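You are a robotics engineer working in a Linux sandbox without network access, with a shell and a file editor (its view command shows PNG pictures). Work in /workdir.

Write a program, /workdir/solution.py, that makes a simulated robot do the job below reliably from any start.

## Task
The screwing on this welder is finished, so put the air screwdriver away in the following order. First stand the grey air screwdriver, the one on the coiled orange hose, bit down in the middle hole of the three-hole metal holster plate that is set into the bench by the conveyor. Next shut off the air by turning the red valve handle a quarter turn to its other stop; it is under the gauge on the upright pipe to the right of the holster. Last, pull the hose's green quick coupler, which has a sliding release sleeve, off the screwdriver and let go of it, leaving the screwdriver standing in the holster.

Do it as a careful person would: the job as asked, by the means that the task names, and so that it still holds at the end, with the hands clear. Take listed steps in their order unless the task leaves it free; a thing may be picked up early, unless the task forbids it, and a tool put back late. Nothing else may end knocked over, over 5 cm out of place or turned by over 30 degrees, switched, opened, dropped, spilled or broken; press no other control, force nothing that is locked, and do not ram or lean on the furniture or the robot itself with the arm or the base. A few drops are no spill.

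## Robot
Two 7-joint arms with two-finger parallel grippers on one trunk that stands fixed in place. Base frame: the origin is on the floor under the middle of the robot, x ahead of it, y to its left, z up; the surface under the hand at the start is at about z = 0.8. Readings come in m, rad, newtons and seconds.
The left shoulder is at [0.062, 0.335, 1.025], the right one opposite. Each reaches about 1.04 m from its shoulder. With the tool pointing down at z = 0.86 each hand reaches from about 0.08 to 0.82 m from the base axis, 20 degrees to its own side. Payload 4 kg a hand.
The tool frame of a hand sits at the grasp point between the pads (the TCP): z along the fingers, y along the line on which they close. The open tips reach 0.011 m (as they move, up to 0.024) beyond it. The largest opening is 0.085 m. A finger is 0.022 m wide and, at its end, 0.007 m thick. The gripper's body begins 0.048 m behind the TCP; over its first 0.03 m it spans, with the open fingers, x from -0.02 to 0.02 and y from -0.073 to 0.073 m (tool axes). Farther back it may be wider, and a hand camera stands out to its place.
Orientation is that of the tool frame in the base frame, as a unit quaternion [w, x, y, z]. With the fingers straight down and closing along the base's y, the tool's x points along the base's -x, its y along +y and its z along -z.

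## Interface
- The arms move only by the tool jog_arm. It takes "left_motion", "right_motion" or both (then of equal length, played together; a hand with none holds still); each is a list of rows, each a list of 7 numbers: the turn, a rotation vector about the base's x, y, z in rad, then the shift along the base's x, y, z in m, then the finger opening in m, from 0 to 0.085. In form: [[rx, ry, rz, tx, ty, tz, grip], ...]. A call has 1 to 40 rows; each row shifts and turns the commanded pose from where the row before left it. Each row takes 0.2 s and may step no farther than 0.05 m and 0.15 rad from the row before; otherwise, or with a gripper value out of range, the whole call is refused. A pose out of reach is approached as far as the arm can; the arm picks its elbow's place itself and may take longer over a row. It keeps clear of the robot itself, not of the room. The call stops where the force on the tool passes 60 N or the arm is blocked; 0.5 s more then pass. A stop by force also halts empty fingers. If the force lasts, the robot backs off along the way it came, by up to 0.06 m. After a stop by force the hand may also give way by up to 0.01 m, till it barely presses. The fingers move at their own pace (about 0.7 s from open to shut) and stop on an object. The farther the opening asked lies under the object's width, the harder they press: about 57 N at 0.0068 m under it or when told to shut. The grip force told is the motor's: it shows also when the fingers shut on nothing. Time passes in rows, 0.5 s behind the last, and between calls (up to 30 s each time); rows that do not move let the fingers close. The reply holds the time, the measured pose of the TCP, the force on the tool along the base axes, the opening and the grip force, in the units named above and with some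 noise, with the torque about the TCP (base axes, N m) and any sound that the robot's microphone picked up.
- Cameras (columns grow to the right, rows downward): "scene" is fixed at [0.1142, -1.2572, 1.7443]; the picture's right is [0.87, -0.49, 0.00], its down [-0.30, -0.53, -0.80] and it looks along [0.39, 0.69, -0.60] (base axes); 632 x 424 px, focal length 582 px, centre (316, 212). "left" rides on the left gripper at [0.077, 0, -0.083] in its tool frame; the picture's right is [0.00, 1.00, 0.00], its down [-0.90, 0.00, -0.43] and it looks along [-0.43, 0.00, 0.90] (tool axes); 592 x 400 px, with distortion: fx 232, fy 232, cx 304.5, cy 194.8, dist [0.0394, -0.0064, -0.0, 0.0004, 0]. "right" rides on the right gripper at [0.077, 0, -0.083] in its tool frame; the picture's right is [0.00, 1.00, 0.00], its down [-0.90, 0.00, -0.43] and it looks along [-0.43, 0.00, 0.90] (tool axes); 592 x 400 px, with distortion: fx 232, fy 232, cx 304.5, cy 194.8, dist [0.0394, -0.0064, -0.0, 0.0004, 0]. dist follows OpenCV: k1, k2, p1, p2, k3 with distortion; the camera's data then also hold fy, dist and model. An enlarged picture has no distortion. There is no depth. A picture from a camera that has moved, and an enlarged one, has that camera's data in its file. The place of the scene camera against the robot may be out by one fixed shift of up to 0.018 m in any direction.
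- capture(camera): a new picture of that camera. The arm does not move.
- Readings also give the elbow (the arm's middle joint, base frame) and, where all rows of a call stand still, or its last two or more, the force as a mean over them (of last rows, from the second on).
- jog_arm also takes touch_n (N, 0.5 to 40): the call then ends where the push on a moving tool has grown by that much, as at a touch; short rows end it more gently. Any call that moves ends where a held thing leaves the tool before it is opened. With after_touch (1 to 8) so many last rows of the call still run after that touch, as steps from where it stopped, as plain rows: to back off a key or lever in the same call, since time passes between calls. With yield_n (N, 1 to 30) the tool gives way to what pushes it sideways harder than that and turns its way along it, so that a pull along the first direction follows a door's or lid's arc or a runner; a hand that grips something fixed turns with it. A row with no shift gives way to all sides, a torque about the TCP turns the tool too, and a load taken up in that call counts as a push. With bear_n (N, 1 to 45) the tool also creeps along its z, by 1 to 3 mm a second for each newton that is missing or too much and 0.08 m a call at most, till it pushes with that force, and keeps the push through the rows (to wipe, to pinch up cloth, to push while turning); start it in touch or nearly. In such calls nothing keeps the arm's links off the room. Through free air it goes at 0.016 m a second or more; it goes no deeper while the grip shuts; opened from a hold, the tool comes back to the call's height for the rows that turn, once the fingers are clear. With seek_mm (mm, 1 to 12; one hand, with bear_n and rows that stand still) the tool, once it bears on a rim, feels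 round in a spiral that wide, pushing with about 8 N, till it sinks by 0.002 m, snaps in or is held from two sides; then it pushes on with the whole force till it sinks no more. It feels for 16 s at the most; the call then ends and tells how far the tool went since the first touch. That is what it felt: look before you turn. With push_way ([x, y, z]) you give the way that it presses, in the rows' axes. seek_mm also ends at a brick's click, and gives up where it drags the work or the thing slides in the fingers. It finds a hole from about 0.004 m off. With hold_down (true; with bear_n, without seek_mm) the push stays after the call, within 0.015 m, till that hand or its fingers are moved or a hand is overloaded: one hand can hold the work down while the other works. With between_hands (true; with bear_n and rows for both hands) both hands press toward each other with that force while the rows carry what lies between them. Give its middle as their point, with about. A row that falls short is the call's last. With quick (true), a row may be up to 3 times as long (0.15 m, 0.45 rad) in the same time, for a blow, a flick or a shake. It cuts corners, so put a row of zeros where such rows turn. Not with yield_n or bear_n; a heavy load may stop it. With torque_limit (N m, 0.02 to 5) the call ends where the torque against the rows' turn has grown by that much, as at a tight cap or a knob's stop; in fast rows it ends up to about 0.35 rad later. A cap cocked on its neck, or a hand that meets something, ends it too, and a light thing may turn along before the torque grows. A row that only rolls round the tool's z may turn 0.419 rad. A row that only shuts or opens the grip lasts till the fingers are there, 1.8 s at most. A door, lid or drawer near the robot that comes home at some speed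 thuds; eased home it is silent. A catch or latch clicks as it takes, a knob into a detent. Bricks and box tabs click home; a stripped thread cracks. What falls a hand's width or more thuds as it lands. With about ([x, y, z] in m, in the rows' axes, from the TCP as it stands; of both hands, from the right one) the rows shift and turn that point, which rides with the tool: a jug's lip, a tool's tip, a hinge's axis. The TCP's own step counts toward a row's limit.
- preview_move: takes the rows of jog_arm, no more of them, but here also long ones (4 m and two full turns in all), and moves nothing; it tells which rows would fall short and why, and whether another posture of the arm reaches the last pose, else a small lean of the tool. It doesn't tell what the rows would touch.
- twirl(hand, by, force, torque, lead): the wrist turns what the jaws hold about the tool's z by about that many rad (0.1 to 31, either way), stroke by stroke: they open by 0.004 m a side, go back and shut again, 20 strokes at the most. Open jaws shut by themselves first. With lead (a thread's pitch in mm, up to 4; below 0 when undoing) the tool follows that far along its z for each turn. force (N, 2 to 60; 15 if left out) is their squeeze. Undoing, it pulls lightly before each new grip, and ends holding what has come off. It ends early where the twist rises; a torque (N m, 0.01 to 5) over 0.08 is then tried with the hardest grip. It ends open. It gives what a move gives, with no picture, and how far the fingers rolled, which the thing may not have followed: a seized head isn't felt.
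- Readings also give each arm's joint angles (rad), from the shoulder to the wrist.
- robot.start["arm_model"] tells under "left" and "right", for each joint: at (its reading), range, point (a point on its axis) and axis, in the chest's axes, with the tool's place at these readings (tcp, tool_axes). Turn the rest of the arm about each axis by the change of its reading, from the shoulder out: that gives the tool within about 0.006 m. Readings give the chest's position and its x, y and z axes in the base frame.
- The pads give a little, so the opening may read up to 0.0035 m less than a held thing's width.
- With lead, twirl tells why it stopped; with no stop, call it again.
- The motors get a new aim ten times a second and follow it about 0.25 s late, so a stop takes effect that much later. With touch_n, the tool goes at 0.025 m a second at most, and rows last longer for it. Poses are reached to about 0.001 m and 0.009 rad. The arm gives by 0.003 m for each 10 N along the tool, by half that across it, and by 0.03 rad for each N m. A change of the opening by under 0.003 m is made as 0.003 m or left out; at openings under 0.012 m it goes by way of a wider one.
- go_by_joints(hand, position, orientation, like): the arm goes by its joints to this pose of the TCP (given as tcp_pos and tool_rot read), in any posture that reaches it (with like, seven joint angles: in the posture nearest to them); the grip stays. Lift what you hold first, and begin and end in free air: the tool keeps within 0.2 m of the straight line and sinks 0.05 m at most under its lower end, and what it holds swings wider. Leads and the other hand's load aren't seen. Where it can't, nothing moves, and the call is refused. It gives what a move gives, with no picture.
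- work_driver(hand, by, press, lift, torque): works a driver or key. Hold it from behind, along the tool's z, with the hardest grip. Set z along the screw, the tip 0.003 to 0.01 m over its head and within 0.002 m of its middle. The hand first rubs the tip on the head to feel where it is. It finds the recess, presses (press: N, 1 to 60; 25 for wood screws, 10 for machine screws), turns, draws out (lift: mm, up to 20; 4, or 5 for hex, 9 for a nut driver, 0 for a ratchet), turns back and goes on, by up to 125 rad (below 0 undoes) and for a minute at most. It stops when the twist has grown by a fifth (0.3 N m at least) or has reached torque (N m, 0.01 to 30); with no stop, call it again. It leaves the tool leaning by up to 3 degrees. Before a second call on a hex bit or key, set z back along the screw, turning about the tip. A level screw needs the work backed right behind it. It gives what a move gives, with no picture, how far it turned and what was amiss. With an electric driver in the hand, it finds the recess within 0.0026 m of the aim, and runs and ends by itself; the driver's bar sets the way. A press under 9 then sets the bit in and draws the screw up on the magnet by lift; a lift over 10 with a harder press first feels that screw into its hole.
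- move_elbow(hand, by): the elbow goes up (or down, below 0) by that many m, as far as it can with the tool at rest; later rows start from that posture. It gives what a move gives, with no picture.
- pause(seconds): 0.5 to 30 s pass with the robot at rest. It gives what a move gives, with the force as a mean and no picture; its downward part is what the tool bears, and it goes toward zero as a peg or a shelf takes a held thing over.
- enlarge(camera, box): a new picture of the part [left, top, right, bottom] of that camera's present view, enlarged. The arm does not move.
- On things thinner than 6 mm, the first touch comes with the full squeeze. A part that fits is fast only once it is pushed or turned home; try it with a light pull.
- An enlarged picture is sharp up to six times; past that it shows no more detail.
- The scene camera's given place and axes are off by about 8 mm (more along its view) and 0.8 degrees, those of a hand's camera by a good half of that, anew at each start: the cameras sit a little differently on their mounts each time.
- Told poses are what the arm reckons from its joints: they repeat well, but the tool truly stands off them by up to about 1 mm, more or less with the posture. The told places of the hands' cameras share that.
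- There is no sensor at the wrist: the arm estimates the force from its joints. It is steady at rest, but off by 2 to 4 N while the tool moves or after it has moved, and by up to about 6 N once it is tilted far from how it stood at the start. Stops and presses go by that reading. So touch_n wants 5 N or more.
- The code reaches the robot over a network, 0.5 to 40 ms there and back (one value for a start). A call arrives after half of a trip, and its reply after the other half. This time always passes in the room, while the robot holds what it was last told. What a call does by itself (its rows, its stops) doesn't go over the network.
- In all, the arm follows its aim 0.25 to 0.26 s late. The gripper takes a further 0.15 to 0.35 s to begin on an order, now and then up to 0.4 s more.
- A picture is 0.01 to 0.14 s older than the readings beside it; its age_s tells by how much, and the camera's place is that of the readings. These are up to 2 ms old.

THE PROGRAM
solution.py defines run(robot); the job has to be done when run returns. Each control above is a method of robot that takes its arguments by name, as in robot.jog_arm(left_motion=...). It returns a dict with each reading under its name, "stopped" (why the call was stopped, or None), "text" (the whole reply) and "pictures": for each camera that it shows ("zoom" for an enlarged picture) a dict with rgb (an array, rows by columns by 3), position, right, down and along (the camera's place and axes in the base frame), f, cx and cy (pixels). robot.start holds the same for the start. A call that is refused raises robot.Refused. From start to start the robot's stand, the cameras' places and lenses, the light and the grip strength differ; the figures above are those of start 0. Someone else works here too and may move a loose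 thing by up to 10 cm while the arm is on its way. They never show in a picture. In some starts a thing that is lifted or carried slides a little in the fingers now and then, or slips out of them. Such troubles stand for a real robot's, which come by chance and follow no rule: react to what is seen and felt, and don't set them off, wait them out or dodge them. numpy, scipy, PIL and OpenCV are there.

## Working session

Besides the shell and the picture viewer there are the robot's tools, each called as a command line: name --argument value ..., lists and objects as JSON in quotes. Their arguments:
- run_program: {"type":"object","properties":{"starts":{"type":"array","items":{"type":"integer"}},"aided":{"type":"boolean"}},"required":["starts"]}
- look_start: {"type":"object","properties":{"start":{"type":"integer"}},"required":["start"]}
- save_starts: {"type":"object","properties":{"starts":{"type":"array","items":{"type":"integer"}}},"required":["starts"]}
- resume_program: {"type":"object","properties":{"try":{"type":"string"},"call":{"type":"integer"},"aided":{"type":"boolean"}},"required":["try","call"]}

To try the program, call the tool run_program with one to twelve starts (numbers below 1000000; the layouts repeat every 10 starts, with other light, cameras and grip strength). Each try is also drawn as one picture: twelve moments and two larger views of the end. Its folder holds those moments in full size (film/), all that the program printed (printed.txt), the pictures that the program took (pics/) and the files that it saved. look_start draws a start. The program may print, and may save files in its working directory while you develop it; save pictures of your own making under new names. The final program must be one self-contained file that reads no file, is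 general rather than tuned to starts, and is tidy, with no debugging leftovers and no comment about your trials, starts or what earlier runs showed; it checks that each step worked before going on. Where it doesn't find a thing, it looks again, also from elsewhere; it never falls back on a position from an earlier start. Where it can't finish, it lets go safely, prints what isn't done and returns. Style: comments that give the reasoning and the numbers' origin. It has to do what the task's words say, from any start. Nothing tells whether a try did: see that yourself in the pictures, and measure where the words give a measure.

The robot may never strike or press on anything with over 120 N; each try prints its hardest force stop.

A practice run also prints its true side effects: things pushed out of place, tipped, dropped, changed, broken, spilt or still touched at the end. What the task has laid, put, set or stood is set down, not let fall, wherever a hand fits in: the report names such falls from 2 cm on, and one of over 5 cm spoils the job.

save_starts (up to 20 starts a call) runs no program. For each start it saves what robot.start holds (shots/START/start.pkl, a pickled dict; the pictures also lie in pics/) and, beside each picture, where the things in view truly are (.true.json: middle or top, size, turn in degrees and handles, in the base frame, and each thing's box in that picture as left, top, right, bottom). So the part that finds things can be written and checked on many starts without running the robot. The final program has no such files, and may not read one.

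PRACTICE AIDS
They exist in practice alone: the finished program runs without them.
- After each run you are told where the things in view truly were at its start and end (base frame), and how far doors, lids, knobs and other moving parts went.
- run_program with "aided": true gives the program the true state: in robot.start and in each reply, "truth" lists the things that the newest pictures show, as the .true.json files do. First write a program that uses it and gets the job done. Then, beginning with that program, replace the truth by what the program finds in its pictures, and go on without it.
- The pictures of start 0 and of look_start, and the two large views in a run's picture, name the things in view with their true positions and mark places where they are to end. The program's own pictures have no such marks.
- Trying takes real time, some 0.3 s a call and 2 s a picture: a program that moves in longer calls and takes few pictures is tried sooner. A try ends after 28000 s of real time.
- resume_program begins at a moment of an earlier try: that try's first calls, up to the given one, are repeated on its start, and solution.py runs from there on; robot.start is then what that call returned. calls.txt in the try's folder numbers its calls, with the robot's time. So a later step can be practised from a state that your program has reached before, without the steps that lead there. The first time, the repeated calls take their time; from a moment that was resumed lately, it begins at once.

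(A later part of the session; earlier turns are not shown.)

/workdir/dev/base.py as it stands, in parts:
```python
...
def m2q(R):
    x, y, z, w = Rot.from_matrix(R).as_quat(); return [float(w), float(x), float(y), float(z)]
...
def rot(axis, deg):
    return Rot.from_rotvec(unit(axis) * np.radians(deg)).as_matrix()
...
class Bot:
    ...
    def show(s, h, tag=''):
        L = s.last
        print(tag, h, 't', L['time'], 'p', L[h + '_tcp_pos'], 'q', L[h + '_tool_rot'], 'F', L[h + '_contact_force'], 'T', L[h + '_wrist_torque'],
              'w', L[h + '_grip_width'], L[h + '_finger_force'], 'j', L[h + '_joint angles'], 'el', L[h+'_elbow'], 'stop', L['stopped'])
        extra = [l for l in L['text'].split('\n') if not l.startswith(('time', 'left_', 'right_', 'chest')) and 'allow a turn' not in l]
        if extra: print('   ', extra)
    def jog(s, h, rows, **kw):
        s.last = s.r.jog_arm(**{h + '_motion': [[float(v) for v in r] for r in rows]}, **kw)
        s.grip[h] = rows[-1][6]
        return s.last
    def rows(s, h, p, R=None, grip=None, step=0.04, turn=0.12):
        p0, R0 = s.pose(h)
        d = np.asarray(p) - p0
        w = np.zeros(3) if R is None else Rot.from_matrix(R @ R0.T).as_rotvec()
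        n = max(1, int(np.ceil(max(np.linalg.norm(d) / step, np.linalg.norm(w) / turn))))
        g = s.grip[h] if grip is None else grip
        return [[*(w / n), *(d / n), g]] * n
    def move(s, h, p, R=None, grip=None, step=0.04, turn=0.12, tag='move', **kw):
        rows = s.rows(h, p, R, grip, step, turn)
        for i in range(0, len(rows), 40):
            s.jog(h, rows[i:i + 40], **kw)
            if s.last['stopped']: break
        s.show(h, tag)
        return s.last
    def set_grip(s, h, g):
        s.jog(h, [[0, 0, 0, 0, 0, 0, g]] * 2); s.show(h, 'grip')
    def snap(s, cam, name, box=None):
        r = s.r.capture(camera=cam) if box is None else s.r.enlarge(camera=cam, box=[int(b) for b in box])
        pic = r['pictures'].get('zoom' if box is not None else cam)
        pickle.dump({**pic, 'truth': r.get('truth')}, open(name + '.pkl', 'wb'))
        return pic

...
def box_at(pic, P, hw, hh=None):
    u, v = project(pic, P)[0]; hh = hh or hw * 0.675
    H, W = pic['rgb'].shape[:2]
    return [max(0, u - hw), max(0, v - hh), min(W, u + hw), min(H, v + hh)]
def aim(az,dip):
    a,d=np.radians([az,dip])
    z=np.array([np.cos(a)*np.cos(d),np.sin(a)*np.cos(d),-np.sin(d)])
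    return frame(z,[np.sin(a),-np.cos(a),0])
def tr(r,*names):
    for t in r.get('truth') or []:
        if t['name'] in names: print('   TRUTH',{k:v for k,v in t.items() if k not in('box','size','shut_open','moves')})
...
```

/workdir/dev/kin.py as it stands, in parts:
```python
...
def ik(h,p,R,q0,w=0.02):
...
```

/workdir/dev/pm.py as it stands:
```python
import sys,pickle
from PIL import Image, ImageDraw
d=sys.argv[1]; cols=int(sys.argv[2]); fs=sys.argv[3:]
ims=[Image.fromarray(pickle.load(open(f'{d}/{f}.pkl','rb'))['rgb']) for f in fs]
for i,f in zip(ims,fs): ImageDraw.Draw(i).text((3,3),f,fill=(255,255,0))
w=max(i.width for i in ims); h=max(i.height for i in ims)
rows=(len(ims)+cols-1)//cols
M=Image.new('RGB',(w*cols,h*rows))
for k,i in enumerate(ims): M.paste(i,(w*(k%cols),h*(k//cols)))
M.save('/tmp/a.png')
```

View /tmp/a.png

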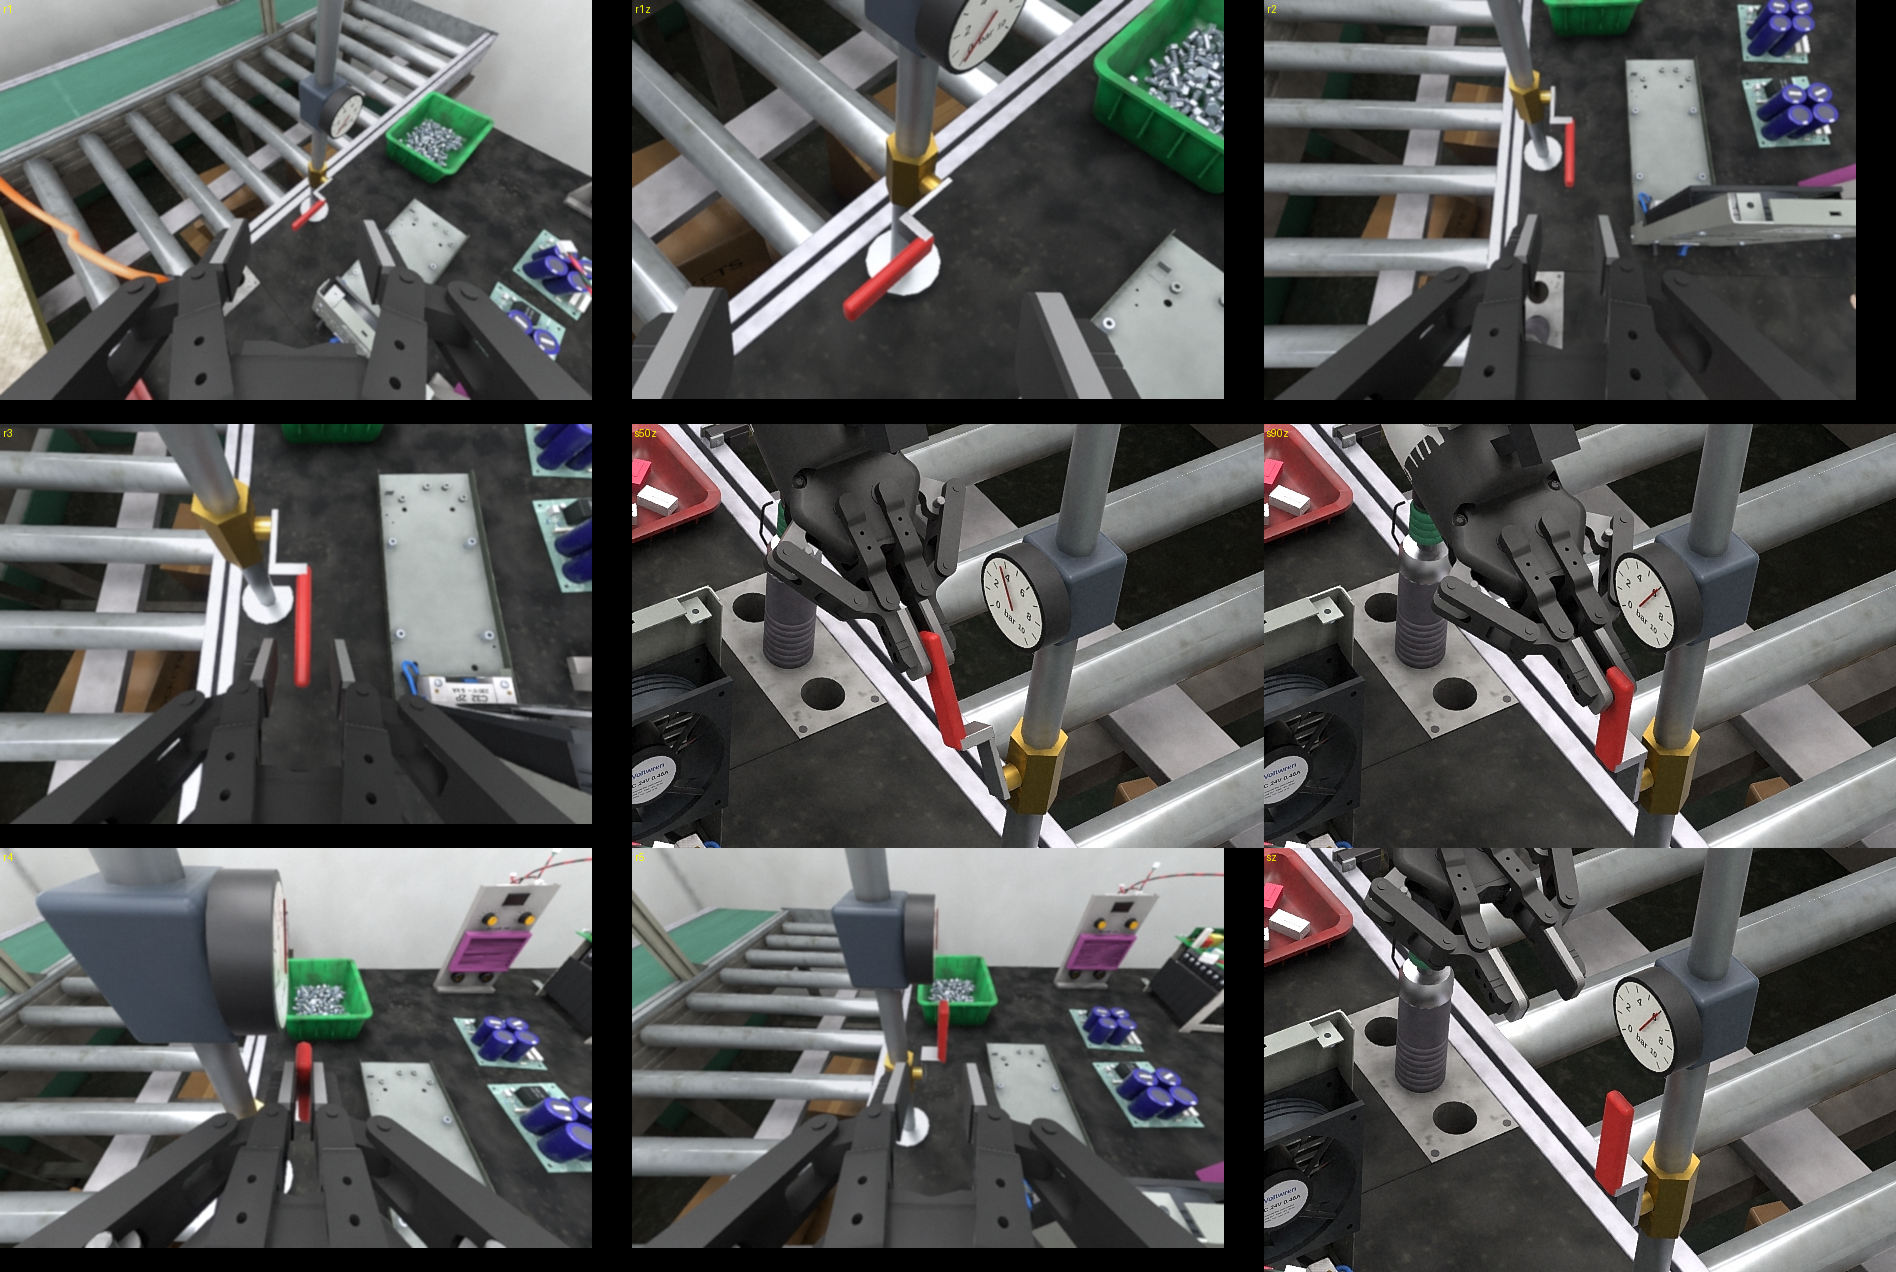

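```bash
cd /workdir; cat dev/base.py > solution.py; cat >> solution.py <<'EOF'

def run(robot):
    b = Bot(robot)
    h = 'right'
    S = np.array([0.623, -0.496, 0.927])
    b.move(h, [0.56, -0.60, 1.14], aim(-80, 30))
    R = aim(-20, 15); z = R[:, 2]
    b.move(h, [0.50, -0.47, 1.12], aim(-40, 25), grip=0.05)
    b.move(h, S - 0.12 * z, R)
    b.snap(h, 'r1')
    b.move(h, S - 0.008 * z, R, step=0.02)
    b.snap(h, 'r2')
    b.set_grip(h, 0.0)
    p = b.snap('scene', 's1'); b.snap('scene', 's1z', box_at(p, S, 60))
    for i in range(8):
        b.jog(h, [[0, 0, 0, 0, 0, 0.004, 0.0], [0] * 7, [0] * 7]); b.show(h)
        tr(robot.capture(camera='scene'), 'air screwdriver', 'coupler sleeve', 'green quick coupler')
    b.snap(h, 'r3')
    p = b.snap('scene', 's2'); b.snap('scene', 's2z', box_at(p, S, 60))
EOF
```

```text
(no output)
```

resume_program --try "005_start0" --call 66 --aided true

```text
start 0: the program ran to its end; ended at 100 s after 28 calls; force stops 0; side effects: coupler sleeve is still touched; driver is still touched; picture: runs/006_start0/film.png
truly, at the start (base frame, m): air screwdriver middle [0.74, -0.181, 0.819], turned 23.0 degrees; red air valve middle [0.586, -0.703, 0.94], turned to 90.0 degrees (shut 0.0, open 90.0); green quick coupler middle [0.787, -0.28, 0.818], turned 23.0 degrees; first spare panel lamp wire connector middle [0.26, -0.588, 1.009], turned -117.0 degrees; first spare panel arc force wire connector middle [0.277, -0.635, 1.054], turned -136.0 degrees; first spare panel lamp twisted wires middle [0.257, -0.622, 1.002]; hex bolt middle [0.545, 0.345, 0.808], turned -109.0 degrees; brass nut middle [0.54, 0.33, 0.807], turned -80.0 degrees; first spare panel arc force twisted wires middle [0.265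, -0.65, 1.018]; brass nut middle [0.569, 0.353, 0.807], turned 172.0 degrees; hex bolt middle [0.56, 0.325, 0.808], turned -74.0 degrees; red bolt tray middle [0.569, 0.338, 0.811], turned -91.0 degrees; hex bolt middle [0.58, 0.346, 0.808], turned 155.0 degrees; hex bolt middle [0.595, 0.335, 0.808], turned 149.0 degrees; first spare panel current twisted wires middle [0.231, -0.666, 1.015]; spare black air screwdriver middle [0.634, 0.476, 0.821], turned 0.0 degrees
truly, at the end (base frame, m): air screwdriver middle [0.62, -0.494, 0.867], turned 53.0 degrees; red air valve middle [0.586, -0.75, 0.987], turned to -0.0 degrees (shut 0.0, open 90.0); green quick coupler middle [0.624, -0.497, 0.977], turned 53.0 degrees; coupler sleeve middle [0.624, -0.497, 0.958], slid to -0.0 (shut 0.0, open 0.004); bare chassis fan rotor middle [0.434, -0.626, 0.923], turned to -0.0 degrees (shut 0.0, open 360.0); connector housing middle [0.578, -0.32, 0.808], turned -25.0 degrees; red connector tray middle [0.595, -0.302, 0.811], turned -88.0 degrees; connector housing middle [0.612, -0.286, 0.808], turned 44.0 degrees; connector housing middle [0.578, -0.286, 0.808], turned -56.0 degrees; bare chassis middle [0.428, -0.76, 0.91], turned -90.0 degrees; right pallet stop middle [0.708, -0.267, 0.8], turned to -0.0 degrees (shut 0.0, open 175.0); first spare panel lamp wire connector middle [0.26, -0.588, 1.009], turned -117.0 degrees; first spare panel arc force wire connector middle [0.277, -0.635, 1.054], turned -136.0 degrees; first spare panel lamp twisted wires middle [0.257, -0.622, 1.002]; current knob middle [0.787, -0.146, 0.96], turned to 0.0 degrees (shut -135.0, open 135.0); first spare panel arc force twisted wires middle [0.265, -0.65, 1.018]
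truly, parts that move: red air valve turns from 0 (shut) to 90 (open) degrees: 90 at the start, -0 to 90 on the way, -0 at the end; coupler sleeve slides from 0 (shut) to 4 (open) mm: -0 at the start, -0 to -0 on the way, -0 at the end; driver direction switch turns from 0 (shut) to 90 (open) degrees: 0 at the start, 0 to 0 on the way, 0 at the end; bare chassis fan rotor turns from 0 (shut) to 360 (open) degrees: -0 at the start, -0 to -0 on the way, -0 at the end; bare chassis breaker toggle turns from -25 (shut) to 25 (open) degrees: -25 at the start, -25 to -25 on the way, -25 at the end; first spare panel arc force knob turns from -135 (shut) to 135 (open) degrees: 0 at the start, 0 to 0 on the way, 0 at the end; gauge needle turns from 0 (shut) to 163 (open) degrees: 0 at the start, 0 to 0 on the way, 0 at the end; right pallet stop turns from 0 (shut) to 175 (open) degrees: -0 at the start, -0 to -0 on the way, -0 at the end
0, 1.0], 'now': 0.0}
 right t 97.0 p [0.6152, -0.4933, 0.9484] q [0.103, 0.783, -0.137, 0.599] F [0.0, -0.4, -5.8] T [0.02, 0.06, -0.2] w 0.0241 56.6 j [-0.791, 0.916, -0.801, 2.391, 2.896, 1.405, -2.531] el [0.288, -0.57, 1.2841] stop None
   TRUTH {'name': 'air screwdriver', 'centre': [0.62, -0.493, 0.855], 'yaw': 53.0, 'tilt': 0, 'foot_top_z': [0.754, 0.956]}
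   TRUTH {'name': 'green quick coupler', 'centre': [0.623, -0.496, 0.965], 'yaw': 53.0, 'tilt': 0, 'foot_top_z': [0.932, 0.997]}
   TRUTH {'name': 'coupler sleeve', 'centre': [0.623, -0.496, 0.946], 'handles': [[0.623, -0.496, 0.946]], 'axis': [0.0, 0.0, 1.0], 'now': -0.0}
 right t 98.1 p [0.6156, -0.4936, 0.9516] q [0.103, 0.783, -0.137, 0.599] F [0.5, 0.4, -7.9] T [-0.04, -0.14, -0.36] w 0.0241 56.9 j [-0.794, 0.906, -0.806, 2.388, 2.889, 1.393, -2.529] el [0.2849, -0.5689, 1.2879] stop None
   TRUTH {'name': 'air screwdriver', 'centre': [0.62, -0.494, 0.858], 'yaw': 53.0, 'tilt': 0, 'foot_top_z': [0.757, 0.959]}
   TRUTH {'name': 'green quick coupler', 'centre': [0.624, -0.497, 0.968], 'yaw': 53.0, 'tilt': 0, 'foot_top_z': [0.935, 1.001]}
   TRUTH {'name': 'coupler sleeve', 'centre': [0.624, -0.497, 0.95], 'handles': [[0.624, -0.497, 0.95]], 'axis': [0.0, 0.0, 1.0], 'now': -0.0}
 right t 99.2 p [0.6154, -0.4932, 0.9563] q [0.104, 0.782, -0.137, 0.598] F [2.1, 0.2, -6.6] T [0.04, 0.02, -0.23] w 0.0241 57.4 j [-0.799, 0.892, -0.815, 2.389, 2.88, 1.381, -2.529] el [0.2809, -0.5679, 1.293] stop None
   TRUTH {'name': 'air screwdriver', 'centre': [0.62, -0.493, 0.863], 'yaw': 53.0, 'tilt': 0, 'foot_top_z': [0.762, 0.964]}
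   TRUTH {'name': 'green quick coupler', 'centre': [0.623, -0.496, 0.973], 'yaw': 53.0, 'tilt': 0, 'foot_top_z': [0.94, 1.005]}
   TRUTH {'name': 'coupler sleeve', 'centre': [0.623, -0.496, 0.954], 'handles': [[0.623, -0.496, 0.954]], 'axis': [0.0, 0.0, 1.0], 'now': 0.0}
 right t 100.3 p [0.6157, -0.4936, 0.9601] q [0.103, 0.783, -0.137, 0.599] F [2.0, -1.1, -7.0] T [0.09, 0.09, -0.13] w 0.0241 57.0 j [-0.805, 0.878, -0.822, 2.386, 2.871, 1.365, -2.527] el [0.2769, -0.5661, 1.2971] stop None
   TRUTH {'name': 'air screwdriver', 'centre': [0.62, -0.494, 0.867], 'yaw': 53.0, 'tilt': 0, 'foot_top_z': [0.766, 0.968]}
   TRUTH {'name': 'green quick coupler', 'centre': [0.624, -0.497, 0.977], 'yaw': 53.0, 'tilt': 0, 'foot_top_z': [0.944, 1.009]}
   TRUTH {'name': 'coupler sleeve', 'centre': [0.624, -0.497, 0.958], 'handles': [[0.624, -0.497, 0.958]], 'axis': [0.0, 0.0, 1.0], 'now': -0.0}
```

```bash
cd /workdir; python3 dev/pm.py runs/006_start0 2 r1 r2 r3 s1z; sed -E "s/ q \[[^]]*\]//" runs/006_start0/printed.txt | head -6 | cut -c1-220
```

```text
move right t 83.2 p [0.56, -0.6003, 1.1399] F [1.2, 0.9, -0.5] T [-0.22, 0.16, -0.31] w 0.0304 0.0 j [-0.223, 0.415, -0.302, 1.557, 1.232, 1.323, -1.871] el [0.223, -0.373, 1.4112] stop None
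move right t 85.0 p [0.5006, -0.4699, 1.1207] F [1.9, -0.5, -0.6] T [0.06, 0.02, -0.29] w 0.0504 0.0 j [-0.222, -0.031, -0.384, 2.269, 1.618, 0.756, -2.103] el [0.0431, -0.3319, 1.4449] stop None
move right t 87.3 p [0.5065, -0.464, 1.0484] F [2.1, 0.6, -1.0] T [-0.16, 0.08, -0.35] w 0.0504 0.1 j [-0.466, 0.202, -0.621, 2.525, 2.267, 0.97, -2.702] el [0.1301, -0.372, 1.4379] stop None
    ['right hand out of reach, approached as far as the arm can: row 3 (row 3: joint 4 at its end (1 is at the shoulder); short by 0.025 m and 0.052 rad)']
move right t 89.7 p [0.6155, -0.4937, 0.9284] F [-0.2, -2.1, 0.0] T [0.07, -0.12, 0.06] w 0.0504 0.1 j [-0.768, 0.984, -0.763, 2.389, 2.941, 1.468, -2.534] el [0.305, -0.5767, 1.261] stop None
grip right t 91.4 p [0.6152, -0.4934, 0.9283] F [-0.7, -1.7, 0.9] T [0.08, -0.12, 0.0] w 0.0241 57.0 j [-0.768, 0.986, -0.763, 2.391, 2.941, 1.47, -2.534] el [0.306, -0.577, 1.261] stop None
```

View /tmp/a.png

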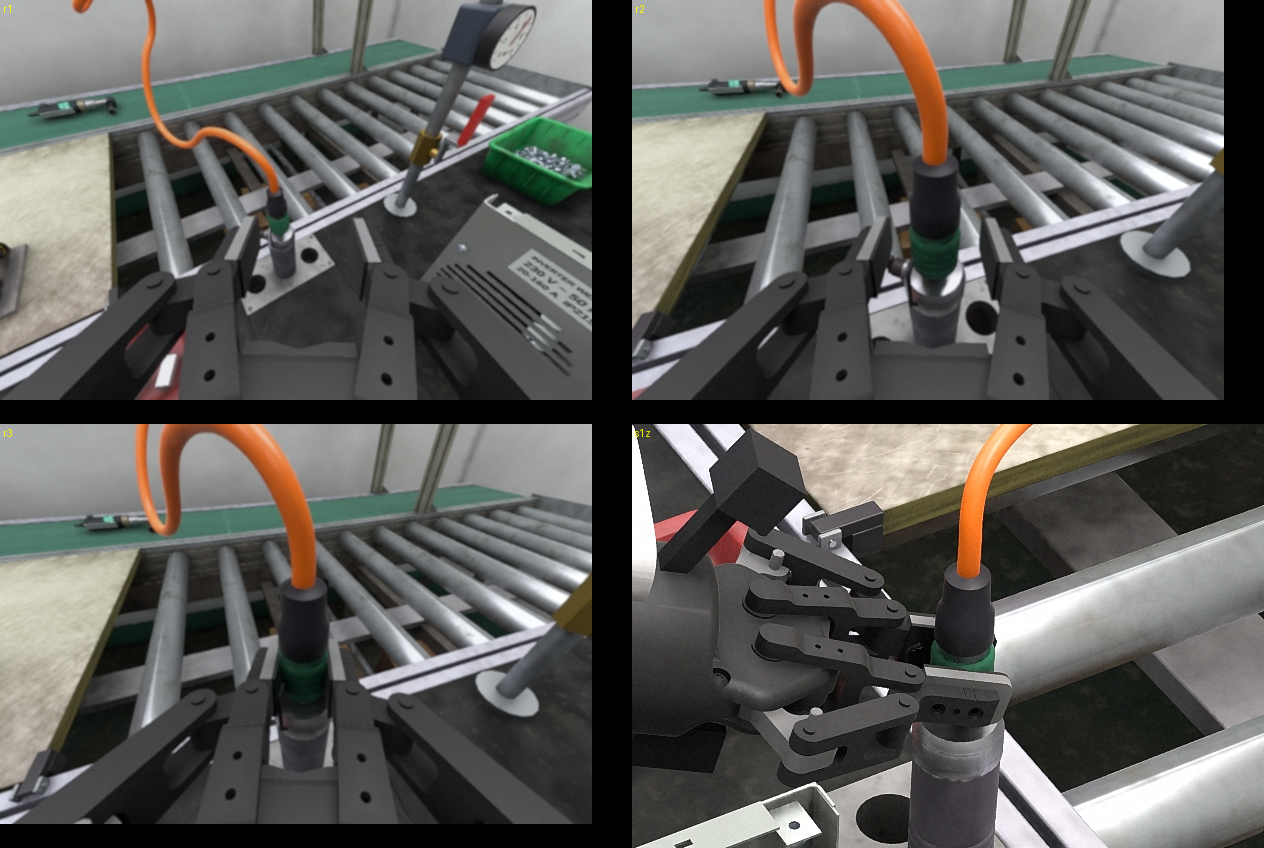

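```bash
cd /workdir; cat > dev/clear.py <<'EOF'
import sys; sys.path.insert(0,'/workdir/dev')
from kin import *
from scipy.spatial import cKDTree
def box(c,hs,R=np.eye(3),d=0.004):
    g=[np.linspace(-h,h,max(2,int(2*h/d)+1)) for h in hs]
    P=np.array(np.meshgrid(*g)).reshape(3,-1).T
    P=P[(np.abs(np.abs(P)-hs)<1e-9).any(1)]
    return P@R.T+c
def cyl(z0,z1,r,d=0.005):
    return np.array([[r*np.cos(a),r*np.sin(a),z] for z in np.arange(z0,z1,d) for a in np.arange(0,6.283,d/r)])
def hand(w):
    P=[]
    for s in (1,-1):
        P.append(box([0,s*(w/2+0.0035),0.002],[0.011,0.0035,0.019]))
        P.append(box([0,s*(w/2+0.016),-0.028],[0.0135,0.014,0.014]))
        o=0.055+(w-0.02)*0.28
        P.append(box([0,s*o/2,-0.06],[0.02,o/2,0.018]))
    P.append(cyl(-0.31,-0.078,0.043))
    P.append(box([0.083,0,-0.096],[0.0135,0.0135,0.0135],rot([0,1,0],-25)))
    P.append(box([0.06,0,-0.15],[0.027,0.045,0.015]))
    P.append(box([-0.05,0,-0.098],[0.011,0.02,0.023]))
    return np.vstack(P)
if __name__=='__main__':
    A=np.array([0.62,-0.495,0])
    ch=box([0.428,-0.615,0.91],[0.063,0.021,0.111],d=0.006); T=cKDTree(ch)
    for la,ld,lz in [(-65,15,0.85),(-72,15,0.85),(-72,20,0.85),(-72,12,0.86),(-76,15,0.85)]:
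        RL=aim(la,ld); L=hand(0.036)@RL.T+A+[0,0,lz]-0.011*RL[:,2]; TL=cKDTree(L)
        q=ik('left',A+[0,0,lz]-0.011*RL[:,2],RL,np.array([0.8,1.2,0,0.7,0,0.2,0]))
        print('left',la,ld,lz,'low %.3f'%L[:,2].min(),q[0],'%.4f'%q[1])
        for ra in (-15,-5,0,5,10):
            out=[]
            for rd in (5,15,25):
                R=aim(ra,rd); P=hand(0.025)@R.T+A+[0,0,0.927]-0.01*R[:,2]
                out.append('%2d: %.3f/%.3f ch %.3f'%(rd,TL.query(P)[0].min(),TL.query(P+[0,0,0.025])[0].min(),T.query(P)[0].min()))
            print('    right',ra,' | '.join(out))
EOF
python3 dev/clear.py
```

```text
left -65 15 0.85 low 0.813 [ 0.7587  1.4924 -0.5852  0.6188  0.7338 -0.1703 -0.0774] 0.0001
    right -15  5: 0.001/0.001 ch 0.073 | 15: 0.000/0.001 ch 0.073 | 25: 0.001/0.001 ch 0.073
    right -5  5: 0.002/0.002 ch 0.062 | 15: 0.001/0.001 ch 0.061 | 25: 0.001/0.002 ch 0.062
    right 0  5: 0.006/0.009 ch 0.054 | 15: 0.004/0.007 ch 0.054 | 25: 0.001/0.007 ch 0.054
    right 5  5: 0.011/0.012 ch 0.034 | 15: 0.010/0.012 ch 0.034 | 25: 0.005/0.012 ch 0.037
    right 10  5: 0.016/0.015 ch 0.010 | 15: 0.016/0.015 ch 0.010 | 25: 0.011/0.015 ch 0.017
left -72 15 0.85 low 0.813 [ 0.8954  1.4769  0.2006  0.5257  1.0924 -0.47   -1.1509] 0.0001
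    right -15  5: 0.001/0.001 ch 0.073 | 15: 0.001/0.001 ch 0.073 | 25: 0.000/0.001 ch 0.073
    right -5  5: 0.008/0.010 ch 0.062 | 15: 0.006/0.010 ch 0.061 | 25: 0.002/0.010 ch 0.062
    right 0  5: 0.013/0.013 ch 0.054 | 15: 0.012/0.013 ch 0.054 | 25: 0.007/0.013 ch 0.054
    right 5  5: 0.018/0.016 ch 0.034 | 15: 0.018/0.016 ch 0.034 | 25: 0.013/0.016 ch 0.037
    right 10  5: 0.023/0.018 ch 0.010 | 15: 0.022/0.018 ch 0.010 | 25: 0.018/0.018 ch 0.017
left -72 20 0.85 low 0.822 [ 0.7036  1.5751 -0.9999  0.4422  0.0942  0.2001  1.0025] 0.0000
    right -15  5: 0.001/0.001 ch 0.073 | 15: 0.001/0.001 ch 0.073 | 25: 0.001/0.001 ch 0.073
    right -5  5: 0.002/0.002 ch 0.062 | 15: 0.006/0.002 ch 0.061 | 25: 0.002/0.002 ch 0.062
    right 0  5: 0.006/0.004 ch 0.054 | 15: 0.012/0.004 ch 0.054 | 25: 0.006/0.004 ch 0.054
    right 5  5: 0.012/0.007 ch 0.034 | 15: 0.016/0.006 ch 0.034 | 25: 0.012/0.006 ch 0.037
    right 10  5: 0.016/0.009 ch 0.010 | 15: 0.018/0.008 ch 0.010 | 25: 0.014/0.008 ch 0.017
left -72 12 0.86 low 0.818 [ 0.8726  1.474   0.1039  0.5512  1.014  -0.4831 -0.9818] 0.0001
    right -15  5: 0.001/0.001 ch 0.073 | 15: 0.001/0.001 ch 0.073 | 25: 0.001/0.001 ch 0.073
    right -5  5: 0.008/0.011 ch 0.062 | 15: 0.007/0.010 ch 0.061 | 25: 0.002/0.010 ch 0.062
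    right 0  5: 0.013/0.018 ch 0.054 | 15: 0.013/0.016 ch 0.054 | 25: 0.007/0.015 ch 0.054
    right 5  5: 0.017/0.021 ch 0.034 | 15: 0.019/0.021 ch 0.034 | 25: 0.013/0.021 ch 0.037
    right 10  5: 0.017/0.023 ch 0.010 | 15: 0.025/0.024 ch 0.010 | 25: 0.018/0.024 ch 0.017
left -76 15 0.85 low 0.813 [ 0.8972  1.5277  0.4165  0.4188  1.0903 -0.5811 -1.3492] 0.0001
    right -15  5: 0.003/0.004 ch 0.073 | 15: 0.001/0.002 ch 0.073 | 25: 0.000/0.003 ch 0.073
    right -5  5: 0.012/0.013 ch 0.062 | 15: 0.011/0.013 ch 0.061 | 25: 0.006/0.013 ch 0.062
    right 0  5: 0.017/0.015 ch 0.054 | 15: 0.017/0.015 ch 0.054 | 25: 0.012/0.015 ch 0.054
    right 5  5: 0.023/0.017 ch 0.034 | 15: 0.021/0.018 ch 0.034 | 25: 0.017/0.018 ch 0.037
    right 10  5: 0.024/0.020 ch 0.010 | 15: 0.023/0.020 ch 0.010 | 25: 0.021/0.020 ch 0.017
```

```bash
cd /workdir; python3 - <<'EOF'
import sys; sys.path.insert(0,'dev')
from kin import *
for nm,p,R,q0 in [('lpark',[0.55,0.1,1.1],aim(-50,30),[0.4,0.5,0,1.7,0.5,0,-0.5]),('lpark',[0.55,0.05,1.1],aim(-60,25),[0.4,0.5,0,1.7,0.5,0,-0.5]),('lpre',[0.57,-0.33,0.95],aim(-73,15),[0.8,1.2,0,1,1,-0.5,-1]),('lpre',[0.57,-0.33,0.95],aim(-73,15),[0.6,1.2,-1,1,0,0.3,1])]:
    print(nm,*ik('left',np.array(p),R,np.array(q0)))
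for nm,p,R,q0 in [('r',[0.56,-0.5,1.1],aim(0,30),[-0.6,0.3,0,2.2,0.5,-0.7,0]),('r',[0.53,-0.5,0.96],aim(3,15),[-0.6,0.3,0,2.2,0.5,-0.7,0]),('r',[0.61,-0.5,0.93],aim(3,15),[-0.6,0.3,0,2.2,0.5,-0.7,0]),
   ('r',[0.54,-0.4,0.96],aim(3,15),[-0.6,0.3,0,2.2,0.5,-0.7,0]),('r',[0.61,-0.4,0.93],aim(3,15),[-0.6,0.3,0,2.2,0.5,-0.7,0])]:
    print(nm,*ik('right',np.array(p),R,np.array(q0)))
EOF
cat dev/base.py > solution.py; cat >> solution.py <<'EOF'

def run(robot):
    b = Bot(robot)
    h = 'right'
    S = np.array([0.622, -0.496, 0.927])
    b.move(h, [0.56, -0.60, 1.14], aim(-80, 30))
    R = aim(3, 15); z = R[:, 2]
    b.move(h, [0.56, -0.50, 1.15], aim(-40, 35), grip=0.05)
    b.last = robot.go_by_joints(hand=h, position=[0.56, -0.5, 1.12], orientation=m2q(aim(0, 30)), like=[-0.6, 0.3, 0, 2.2, 0.5, -0.7, 0]); b.show(h)
    b.move(h, S - 0.07 * z + [0, 0, 0.01], R)
    b.snap(h, 'r1')
    b.move(h, S - 0.010 * z, R, step=0.02)
    b.set_grip(h, 0.0)
    tr(robot.capture(camera='scene'), 'air screwdriver')
    b.snap(h, 'r2')
    L = 'left'; RL = aim(-73, 15); zl = RL[:, 2]; G = np.array([0.621, -0.495, 0.853])
    b.last = robot.go_by_joints(hand=L, position=[0.53, -0.2, 1.05], orientation=m2q(aim(-70, 20)), like=[0.5, 0.9, -0.5, 1.5, 0, 0.3, 0.5]); b.show(L)
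    b.move(L, G - 0.10 * zl, RL, grip=0.056)
    b.snap(L, 'l1')
    print(robot.preview_move(left_motion=[[float(v) for v in r] for r in b.rows(L, G - 0.011 * zl, RL, step=0.01)])['text'])
    b.move(L, G - 0.011 * zl, RL, step=0.02, touch_n=10)
    b.snap(L, 'l2')
    b.set_grip(L, 0.0)
    p = b.snap('scene', 's1'); b.snap('scene', 's1z', box_at(p, S, 80))
    for i in range(10):
        b.jog(h, [[0, 0, 0, 0, 0, 0.004, 0.0], [0] * 7, [0] * 7]); b.show(h); b.show(L)
        tr(robot.capture(camera='scene'), 'air screwdriver', 'coupler sleeve', 'green quick coupler')
    b.snap(h, 'r3'); b.snap(L, 'l3')
    p = b.snap('scene', 's2'); b.snap('scene', 's2z', box_at(p, S, 80))
EOF
```

```text
lpark [ 0.192   0.1526  0.1339  2.0502  1.6364 -0.695  -1.1906] 3.800331458833257e-05 0.00047195818366093626 [0.1245 0.3229 1.4405] [0.3777 0.3052 1.2549]
lpark [ 0.1462  0.2616  0.0531  1.9986  1.5492 -0.8394 -1.0188] 2.7879584442066054e-05 0.00034018069379230213 [0.1687 0.3194 1.4311] [0.4097 0.2928 1.231 ]
lpre [ 0.7686  0.9782  0.0842  1.4096  0.8659 -0.7585 -0.6264] 1.6380387383948306e-05 0.00015572268869607907 [0.3147 0.091  1.2592] [ 0.4827 -0.0442  1.0304]
lpre [ 0.2205  1.3113 -1.1248  1.3833  0.1191 -0.2203  1.0269] 1.454575999375754e-05 0.00013857349972826305 [0.4572 0.2501 1.1382] [ 0.4828 -0.0441  1.0301]
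r [-0.6079  0.0866  0.03    2.129   1.5312 -0.5436 -1.1725] 6.221709677426325e-05 0.0008094633954423745 [ 0.0867 -0.3553  1.4438] [ 0.292  -0.5001  1.2547]
r [-0.8905  0.6739 -0.0819  2.4947  0.8636 -1.286   0.0543] 1.740432020524159e-05 0.0001761894381122068 [ 0.2204 -0.5372  1.3538] [ 0.2315 -0.5159  1.0403]
r [-0.7216  0.7855 -0.1101  2.3038  0.6905 -1.2165  0.0256] 1.2540833653901055e-05 0.0001453384484358692 [ 0.2791 -0.5303  1.3227] [ 0.3115 -0.5159  1.0102]
r [-1.3163  1.1788 -1.3127  2.5307 -0.0902 -0.9546  1.1902] 0.016154427463543727 0.0883961404465065 [ 0.1472 -0.7065  1.1911] [ 0.2615 -0.4465  1.0562]
r [-0.4333  0.7912 -0.1335  2.4526  0.3575 -1.365   0.1273] 2.2108276251338e-05 0.00023380777272617622 [ 0.3285 -0.4603  1.3211] [ 0.3115 -0.4159  1.0103]
```

resume_program --try "005_start0" --call 66 --aided true

```text
start 0: the program ran to its end; ended at 122 s after 42 calls; force stops 0; side effects: driver is still touched; coupler sleeve is still touched; picture: runs/007_start0/film.png
truly, at the start (base frame, m): air screwdriver middle [0.74, -0.181, 0.819], turned 23.0 degrees; red air valve middle [0.586, -0.703, 0.94], turned to 90.0 degrees (shut 0.0, open 90.0); green quick coupler middle [0.787, -0.28, 0.818], turned 23.0 degrees; first spare panel lamp wire connector middle [0.26, -0.588, 1.009], turned -117.0 degrees; first spare panel arc force wire connector middle [0.277, -0.635, 1.054], turned -136.0 degrees; first spare panel lamp twisted wires middle [0.257, -0.622, 1.002]; hex bolt middle [0.545, 0.345, 0.808], turned -109.0 degrees; brass nut middle [0.54, 0.33, 0.807], turned -80.0 degrees; first spare panel arc force twisted wires middle [0.265, -0.65, 1.018]; brass nut middle [0.569, 0.353, 0.807], turned 172.0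 degrees; hex bolt middle [0.56, 0.325, 0.808], turned -74.0 degrees; red bolt tray middle [0.569, 0.338, 0.811], turned -91.0 degrees; hex bolt middle [0.58, 0.346, 0.808], turned 155.0 degrees; hex bolt middle [0.595, 0.335, 0.808], turned 149.0 degrees; first spare panel current twisted wires middle [0.231, -0.666, 1.015]; spare black air screwdriver middle [0.634, 0.476, 0.821], turned 0.0 degrees
truly, at the end (base frame, m): air screwdriver middle [0.617, -0.497, 0.844], turned 76.0 degrees; driver holster top [0.62, -0.495, 0.755], turned -90.0 degrees; red air valve middle [0.586, -0.75, 0.987], turned to -0.0 degrees (shut 0.0, open 90.0); green quick coupler middle [0.62, -0.499, 0.954], turned 76.0 degrees; coupler sleeve middle [0.619, -0.499, 0.94], slid to 0.004 (shut 0.0, open 0.004); driver direction switch middle [0.625, -0.473, 0.9], turned to 0.0 degrees (shut 0.0, open 90.0); red connector tray middle [0.595, -0.302, 0.811], turned -88.0 degrees; bare chassis fan rotor middle [0.434, -0.626, 0.923], turned to -0.0 degrees (shut 0.0, open 360.0); right pallet stop middle [0.708, -0.267, 0.8], turned to -0.0 degrees (shut 0.0, open 175.0); bare chassis middle [0.428, -0.76, 0.91], turned -90.0 degrees; gauge needle middle [0.587, -0.754, 1.092], turned to 0.0 degrees (shut 0.0, open 163.0); first spare panel lamp wire connector middle [0.26, -0.588, 1.009], turned -117.0 degrees; conveyor roller 18 middle [0.967, -0.465, 0.757], turned to 0.0 degrees (shut 0.0, open 360.0); first spare panel arc force wire connector middle [0.277, -0.635, 1.054], turned -136.0 degrees; first spare panel lamp twisted wires middle [0.257, -0.622, 1.002]; conveyor roller 19 middle [0.967, -0.592, 0.757], turned to 0.0 degrees (shut 0.0, open 360.0)
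truly, parts that move: red air valve turns from 0 (shut) to 90 (open) degrees: 90 at the start, -0 to 90 on the way, -0 at the end; gauge needle turns from 0 (shut) to 163 (open) degrees: 0 at the start, 0 to 0 on the way, 0 at the end; bare chassis fan rotor turns from 0 (shut) to 360 (open) degrees: -0 at the start, -0 to -0 on the way, -0 at the end; coupler sleeve slides from 0 (shut) to 4 (open) mm: -0 at the start, -0 to 4 on the way, 4 at the end; driver direction switch turns from 0 (shut) to 90 (open) degrees: 0 at the start, 0 to 0 on the way, 0 at the end; bare chassis breaker toggle turns from -25 (shut) to 25 (open) degrees: -25 at the start, -25 to -25 on the way, -25 at the end; first spare panel arc force knob turns from -135 (shut) to 135 (open) degrees: 0 at the start, 0 to 0 on the way, 0 at the end; right pallet stop turns from 0 (shut) to 175 (open) degrees: -0 at the start, -0 to -0 on the way, -0 at the end
 [0.611, -0.499, 0.9427] q [-0.015, 0.808, 0.019, 0.588] F [6.9, 0.4, -19.3] T [0.13, 0.01, -0.18] w 0.0244 56.5 j [-0.508, 0.693, 0.157, 2.302, 0.735, -1.208, -0.188] el [0.2929, -0.4662, 1.3482] stop None
 left t 119.9 p [0.6182, -0.4851, 0.8655] q [0.357, 0.635, -0.475, 0.495] F [-4.1, 4.7, 11.0] T [0.79, -0.71, -0.03] w 0.036 55.8 j [0.653, 1.7, -1.55, 0.489, 0.911, 0.18, 0.742] el [0.399, 0.0848, 0.9771] stop None
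   TRUTH {'name': 'air screwdriver', 'centre': [0.617, -0.496, 0.844], 'yaw': 77.0, 'tilt': 1, 'foot_top_z': [0.742, 0.945]}
   TRUTH {'name': 'green quick coupler', 'centre': [0.621, -0.498, 0.954], 'yaw': 77.0, 'tilt': 3, 'foot_top_z': [0.921, 0.987]}
   TRUTH {'name': 'coupler sleeve', 'centre': [0.621, -0.498, 0.939], 'handles': [[0.621, -0.498, 0.939]], 'axis': [0.04, 0.0, 1.0], 'now': 0.004}
 right t 121.0 p [0.6105, -0.4995, 0.9433] q [-0.014, 0.811, 0.018, 0.584] F [7.5, -0.6, -18.8] T [0.19, 0.13, -0.03] w 0.0244 57.0 j [-0.508, 0.681, 0.157, 2.3, 0.738, -1.185, -0.197] el [0.2898, -0.4641, 1.351] stop None
 left t 121.0 p [0.6174, -0.4855, 0.8658] q [0.355, 0.634, -0.476, 0.496] F [-4.2, 3.9, 10.8] T [0.83, -0.79, -0.13] w 0.036 55.0 j [0.654, 1.698, -1.545, 0.49, 0.913, 0.178, 0.742] el [0.3991, 0.085, 0.978] stop None
   TRUTH {'name': 'air screwdriver', 'centre': [0.617, -0.497, 0.844], 'yaw': 77.0, 'tilt': 2, 'foot_top_z': [0.742, 0.945]}
   TRUTH {'name': 'green quick coupler', 'centre': [0.621, -0.499, 0.954], 'yaw': 76.0, 'tilt': 3, 'foot_top_z': [0.921, 0.987]}
   TRUTH {'name': 'coupler sleeve', 'centre': [0.62, -0.499, 0.94], 'handles': [[0.62, -0.499, 0.94]], 'axis': [0.06, 0.0, 1.0], 'now': 0.004}
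 right t 122.1 p [0.6098, -0.4997, 0.9438] q [-0.014, 0.815, 0.019, 0.579] F [8.4, 0.4, -19.6] T [0.13, 0.07, -0.12] w 0.0244 57.2 j [-0.508, 0.67, 0.155, 2.299, 0.742, -1.162, -0.204] el [0.286, -0.462, 1.354] stop None
 left t 122.1 p [0.617, -0.4858, 0.8659] q [0.354, 0.632, -0.478, 0.497] F [-4.6, 3.5, 10.9] T [0.83, -0.88, -0.04] w 0.0364 55.6 j [0.653, 1.698, -1.543, 0.492, 0.915, 0.175, 0.742] el [0.3991, 0.085, 0.978] stop None
   TRUTH {'name': 'air screwdriver', 'centre': [0.617, -0.497, 0.844], 'yaw': 76.0, 'tilt': 2, 'foot_top_z': [0.742, 0.945]}
   TRUTH {'name': 'green quick coupler', 'centre': [0.62, -0.499, 0.954], 'yaw': 76.0, 'tilt': 4, 'foot_top_z': [0.921, 0.988]}
   TRUTH {'name': 'coupler sleeve', 'centre': [0.619, -0.499, 0.94], 'handles': [[0.619, -0.499, 0.94]], 'axis': [0.07, 0.0, 1.0], 'now': 0.004}
```

```bash
cd /workdir; cat > dev/pr.sh <<'EOF'
#!/bin/bash
sed -E "s/ q \[[^]]*\]//; s/ j \[[^]]*\]//; s/ el \[[^]]*\]//; s/'handles': \[\[[^]]*\]\], //; s/'foot_top_z': \[[^]]*\]//; s/'//g; s/ stop None//" $1/printed.txt | cut -c1-${2:-260}
EOF
chmod +x dev/pr.sh; dev/pr.sh runs/007_start0 400| grep -v 'green quick' | head -42; python3 dev/pm.py runs/007_start0 3 r2 l2 s1z r3 l3 s2z; sed -n '67,80p' runs/007_start0/calls.txt
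```

```text
move right t 83.2 p [0.56, -0.6003, 1.1399] F [1.2, 0.9, -0.5] T [-0.22, 0.16, -0.31] w 0.0304 0.0
move right t 84.8 p [0.5609, -0.4995, 1.1504] F [1.4, -1.0, 0.1] T [0.12, 0.01, -0.13] w 0.0504 0.1
 right t 89.0 p [0.5597, -0.5009, 1.1196] F [1.3, -2.2, -1.5] T [0.02, -0.22, 0.14] w 0.0504 0.1
move right t 91.7 p [0.5547, -0.4977, 0.9555] F [-0.3, 1.1, -0.7] T [0.04, -0.32, -0.31] w 0.0504 0.0
move right t 93.8 p [0.6121, -0.498, 0.9294] F [1.5, 0.1, -0.3] T [-0.13, -0.05, -0.18] w 0.0504 0.1
grip right t 96.2 p [0.6123, -0.4976, 0.9292] F [0.4, -0.1, 0.1] T [-0.04, 0.01, -0.17] w 0.0244 56.6
   TRUTH {name: air screwdriver, centre: [0.618, -0.495, 0.835], yaw: 76.0, tilt: 0, }
 left t 102.7 p [0.5302, -0.1995, 1.0499] F [-3.0, -1.4, 0.2] T [0.39, -0.43, 0.38] w 0.0852 0.0
move left t 104.7 p [0.5918, -0.4033, 0.8788] F [-1.0, -1.8, 0.2] T [0.63, -0.17, 0.03] w 0.0564 0.0
every row is in reach
move left t 108.8 p [0.6185, -0.4845, 0.8558] F [-1.4, -1.3, 0.5] T [0.55, -0.35, 0.04] w 0.0564 0.1
grip left t 111.0 p [0.619, -0.4841, 0.8569] F [0.5, -1.9, 0.7] T [0.5, -0.38, 0.65] w 0.036 55.6
 right t 112.1 p [0.6124, -0.4978, 0.9312] F [0.9, 0.1, -11.7] T [-0.05, -0.22, -0.43] w 0.0244 56.2
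 left t 112.1 p [0.619, -0.4849, 0.8586] F [0.2, -1.4, 3.6] T [0.5, -0.52, 0.42] w 0.036 55.8
   TRUTH {name: air screwdriver, centre: [0.618, -0.496, 0.837], yaw: 77.0, tilt: 0, }
   TRUTH {name: coupler sleeve, centre: [0.622, -0.497, 0.928], axis: [0.0, 0.0, 1.0], now: 0.0006}
 right t 113.2 p [0.6125, -0.4978, 0.9352] F [1.6, -0.9, -14.0] T [0.04, -0.27, -0.21] w 0.0244 56.3
 left t 113.2 p [0.6191, -0.4846, 0.8608] F [-0.1, 0.3, 5.0] T [0.29, -0.11, 0.12] w 0.036 55.6
   TRUTH {name: air screwdriver, centre: [0.618, -0.496, 0.839], yaw: 77.0, tilt: 0, }
   TRUTH {name: coupler sleeve, centre: [0.622, -0.497, 0.932], axis: [0.0, 0.0, 1.0], now: 0.0023}
 right t 114.3 p [0.6126, -0.4979, 0.9376] F [1.9, 0.1, -16.4] T [0.11, -0.18, -0.24] w 0.0244 56.3
 left t 114.3 p [0.6194, -0.4844, 0.8613] F [-2.0, 2.8, 6.9] T [0.48, -0.32, 0.13] w 0.036 55.8
   TRUTH {name: air screwdriver, centre: [0.618, -0.496, 0.839], yaw: 77.0, tilt: 0, }
   TRUTH {name: coupler sleeve, centre: [0.622, -0.497, 0.935], axis: [0.0, 0.0, 1.0], now: 0.004}
 right t 115.4 p [0.6128, -0.4978, 0.9408] F [0.1, -1.4, -17.3] T [0.11, -0.08, -0.26] w 0.0244 56.1
 left t 115.4 p [0.6196, -0.4847, 0.8644] F [-1.7, 2.1, 8.4] T [0.53, -0.29, 0.32] w 0.036 55.9
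   TRUTH {name: air screwdriver, centre: [0.619, -0.496, 0.842], yaw: 77.0, tilt: 0, }
   TRUTH {name: coupler sleeve, centre: [0.623, -0.497, 0.938], axis: [0.0, 0.0, 1.0], now: 0.004}
 right t 116.5 p [0.6126, -0.4981, 0.9413] F [1.2, -0.7, -16.8] T [0.08, -0.03, -0.29] w 0.0244 56.8
 left t 116.5 p [0.6193, -0.4848, 0.8647] F [-1.6, 1.7, 8.9] T [0.65, -0.29, 0.34] w 0.036 55.0
   TRUTH {name: air screwdriver, centre: [0.619, -0.496, 0.843], yaw: 77.0, tilt: 0, }
   TRUTH {name: coupler sleeve, centre: [0.622, -0.498, 0.938], axis: [0.01, 0.0, 1.0], now: 0.004}
 right t 117.6 p [0.6121, -0.4982, 0.9417] F [3.8, -1.0, -19.6] T [0.13, -0.24, -0.09] w 0.0244 57.2
 left t 117.6 p [0.619, -0.4849, 0.865] F [-3.0, 3.9, 10.2] T [0.67, -0.53, 0.09] w 0.036 55.5
   TRUTH {name: air screwdriver, centre: [0.618, -0.496, 0.843], yaw: 77.0, tilt: 1, }
   TRUTH {name: coupler sleeve, centre: [0.622, -0.498, 0.939], axis: [0.02, 0.0, 1.0], now: 0.004}
 right t 118.8 p [0.6112, -0.4987, 0.9424] F [3.6, -0.5, -19.0] T [0.12, -0.17, -0.29] w 0.0244 56.7
 left t 118.8 p [0.6183, -0.485, 0.8654] F [-3.4, 2.7, 10.2] T [0.63, -0.35, 0.2] w 0.036 55.6
   TRUTH {name: air screwdriver, centre: [0.617, -0.496, 0.843], yaw: 77.0, tilt: 1, }
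   TRUTH {name: coupler sleeve, centre: [0.621, -0.498, 0.939], axis: [0.04, 0.0, 1.0], now: 0.004}
 right t 119.9 p [0.611, -0.499, 0.9427] F [6.9, 0.4, -19.3] T [0.13, 0.01, -0.18] w 0.0244 56.5
 left t 119.9 p [0.6182, -0.4851, 0.8655] F [-4.1, 4.7, 11.0] T [0.79, -0.71, -0.03] w 0.036 55.8
67 83.2 s jog_arm
68 84.8 s jog_arm
69 89.0 s go_by_joints
70 91.7 s jog_arm
71 91.7 s capture
72 93.8 s jog_arm
73 96.2 s jog_arm
74 96.2 s capture
75 96.2 s capture
76 102.7 s go_by_joints
77 104.7 s jog_arm
78 104.7 s capture
79 104.7 s preview_move
80 108.8 s jog_arm
```

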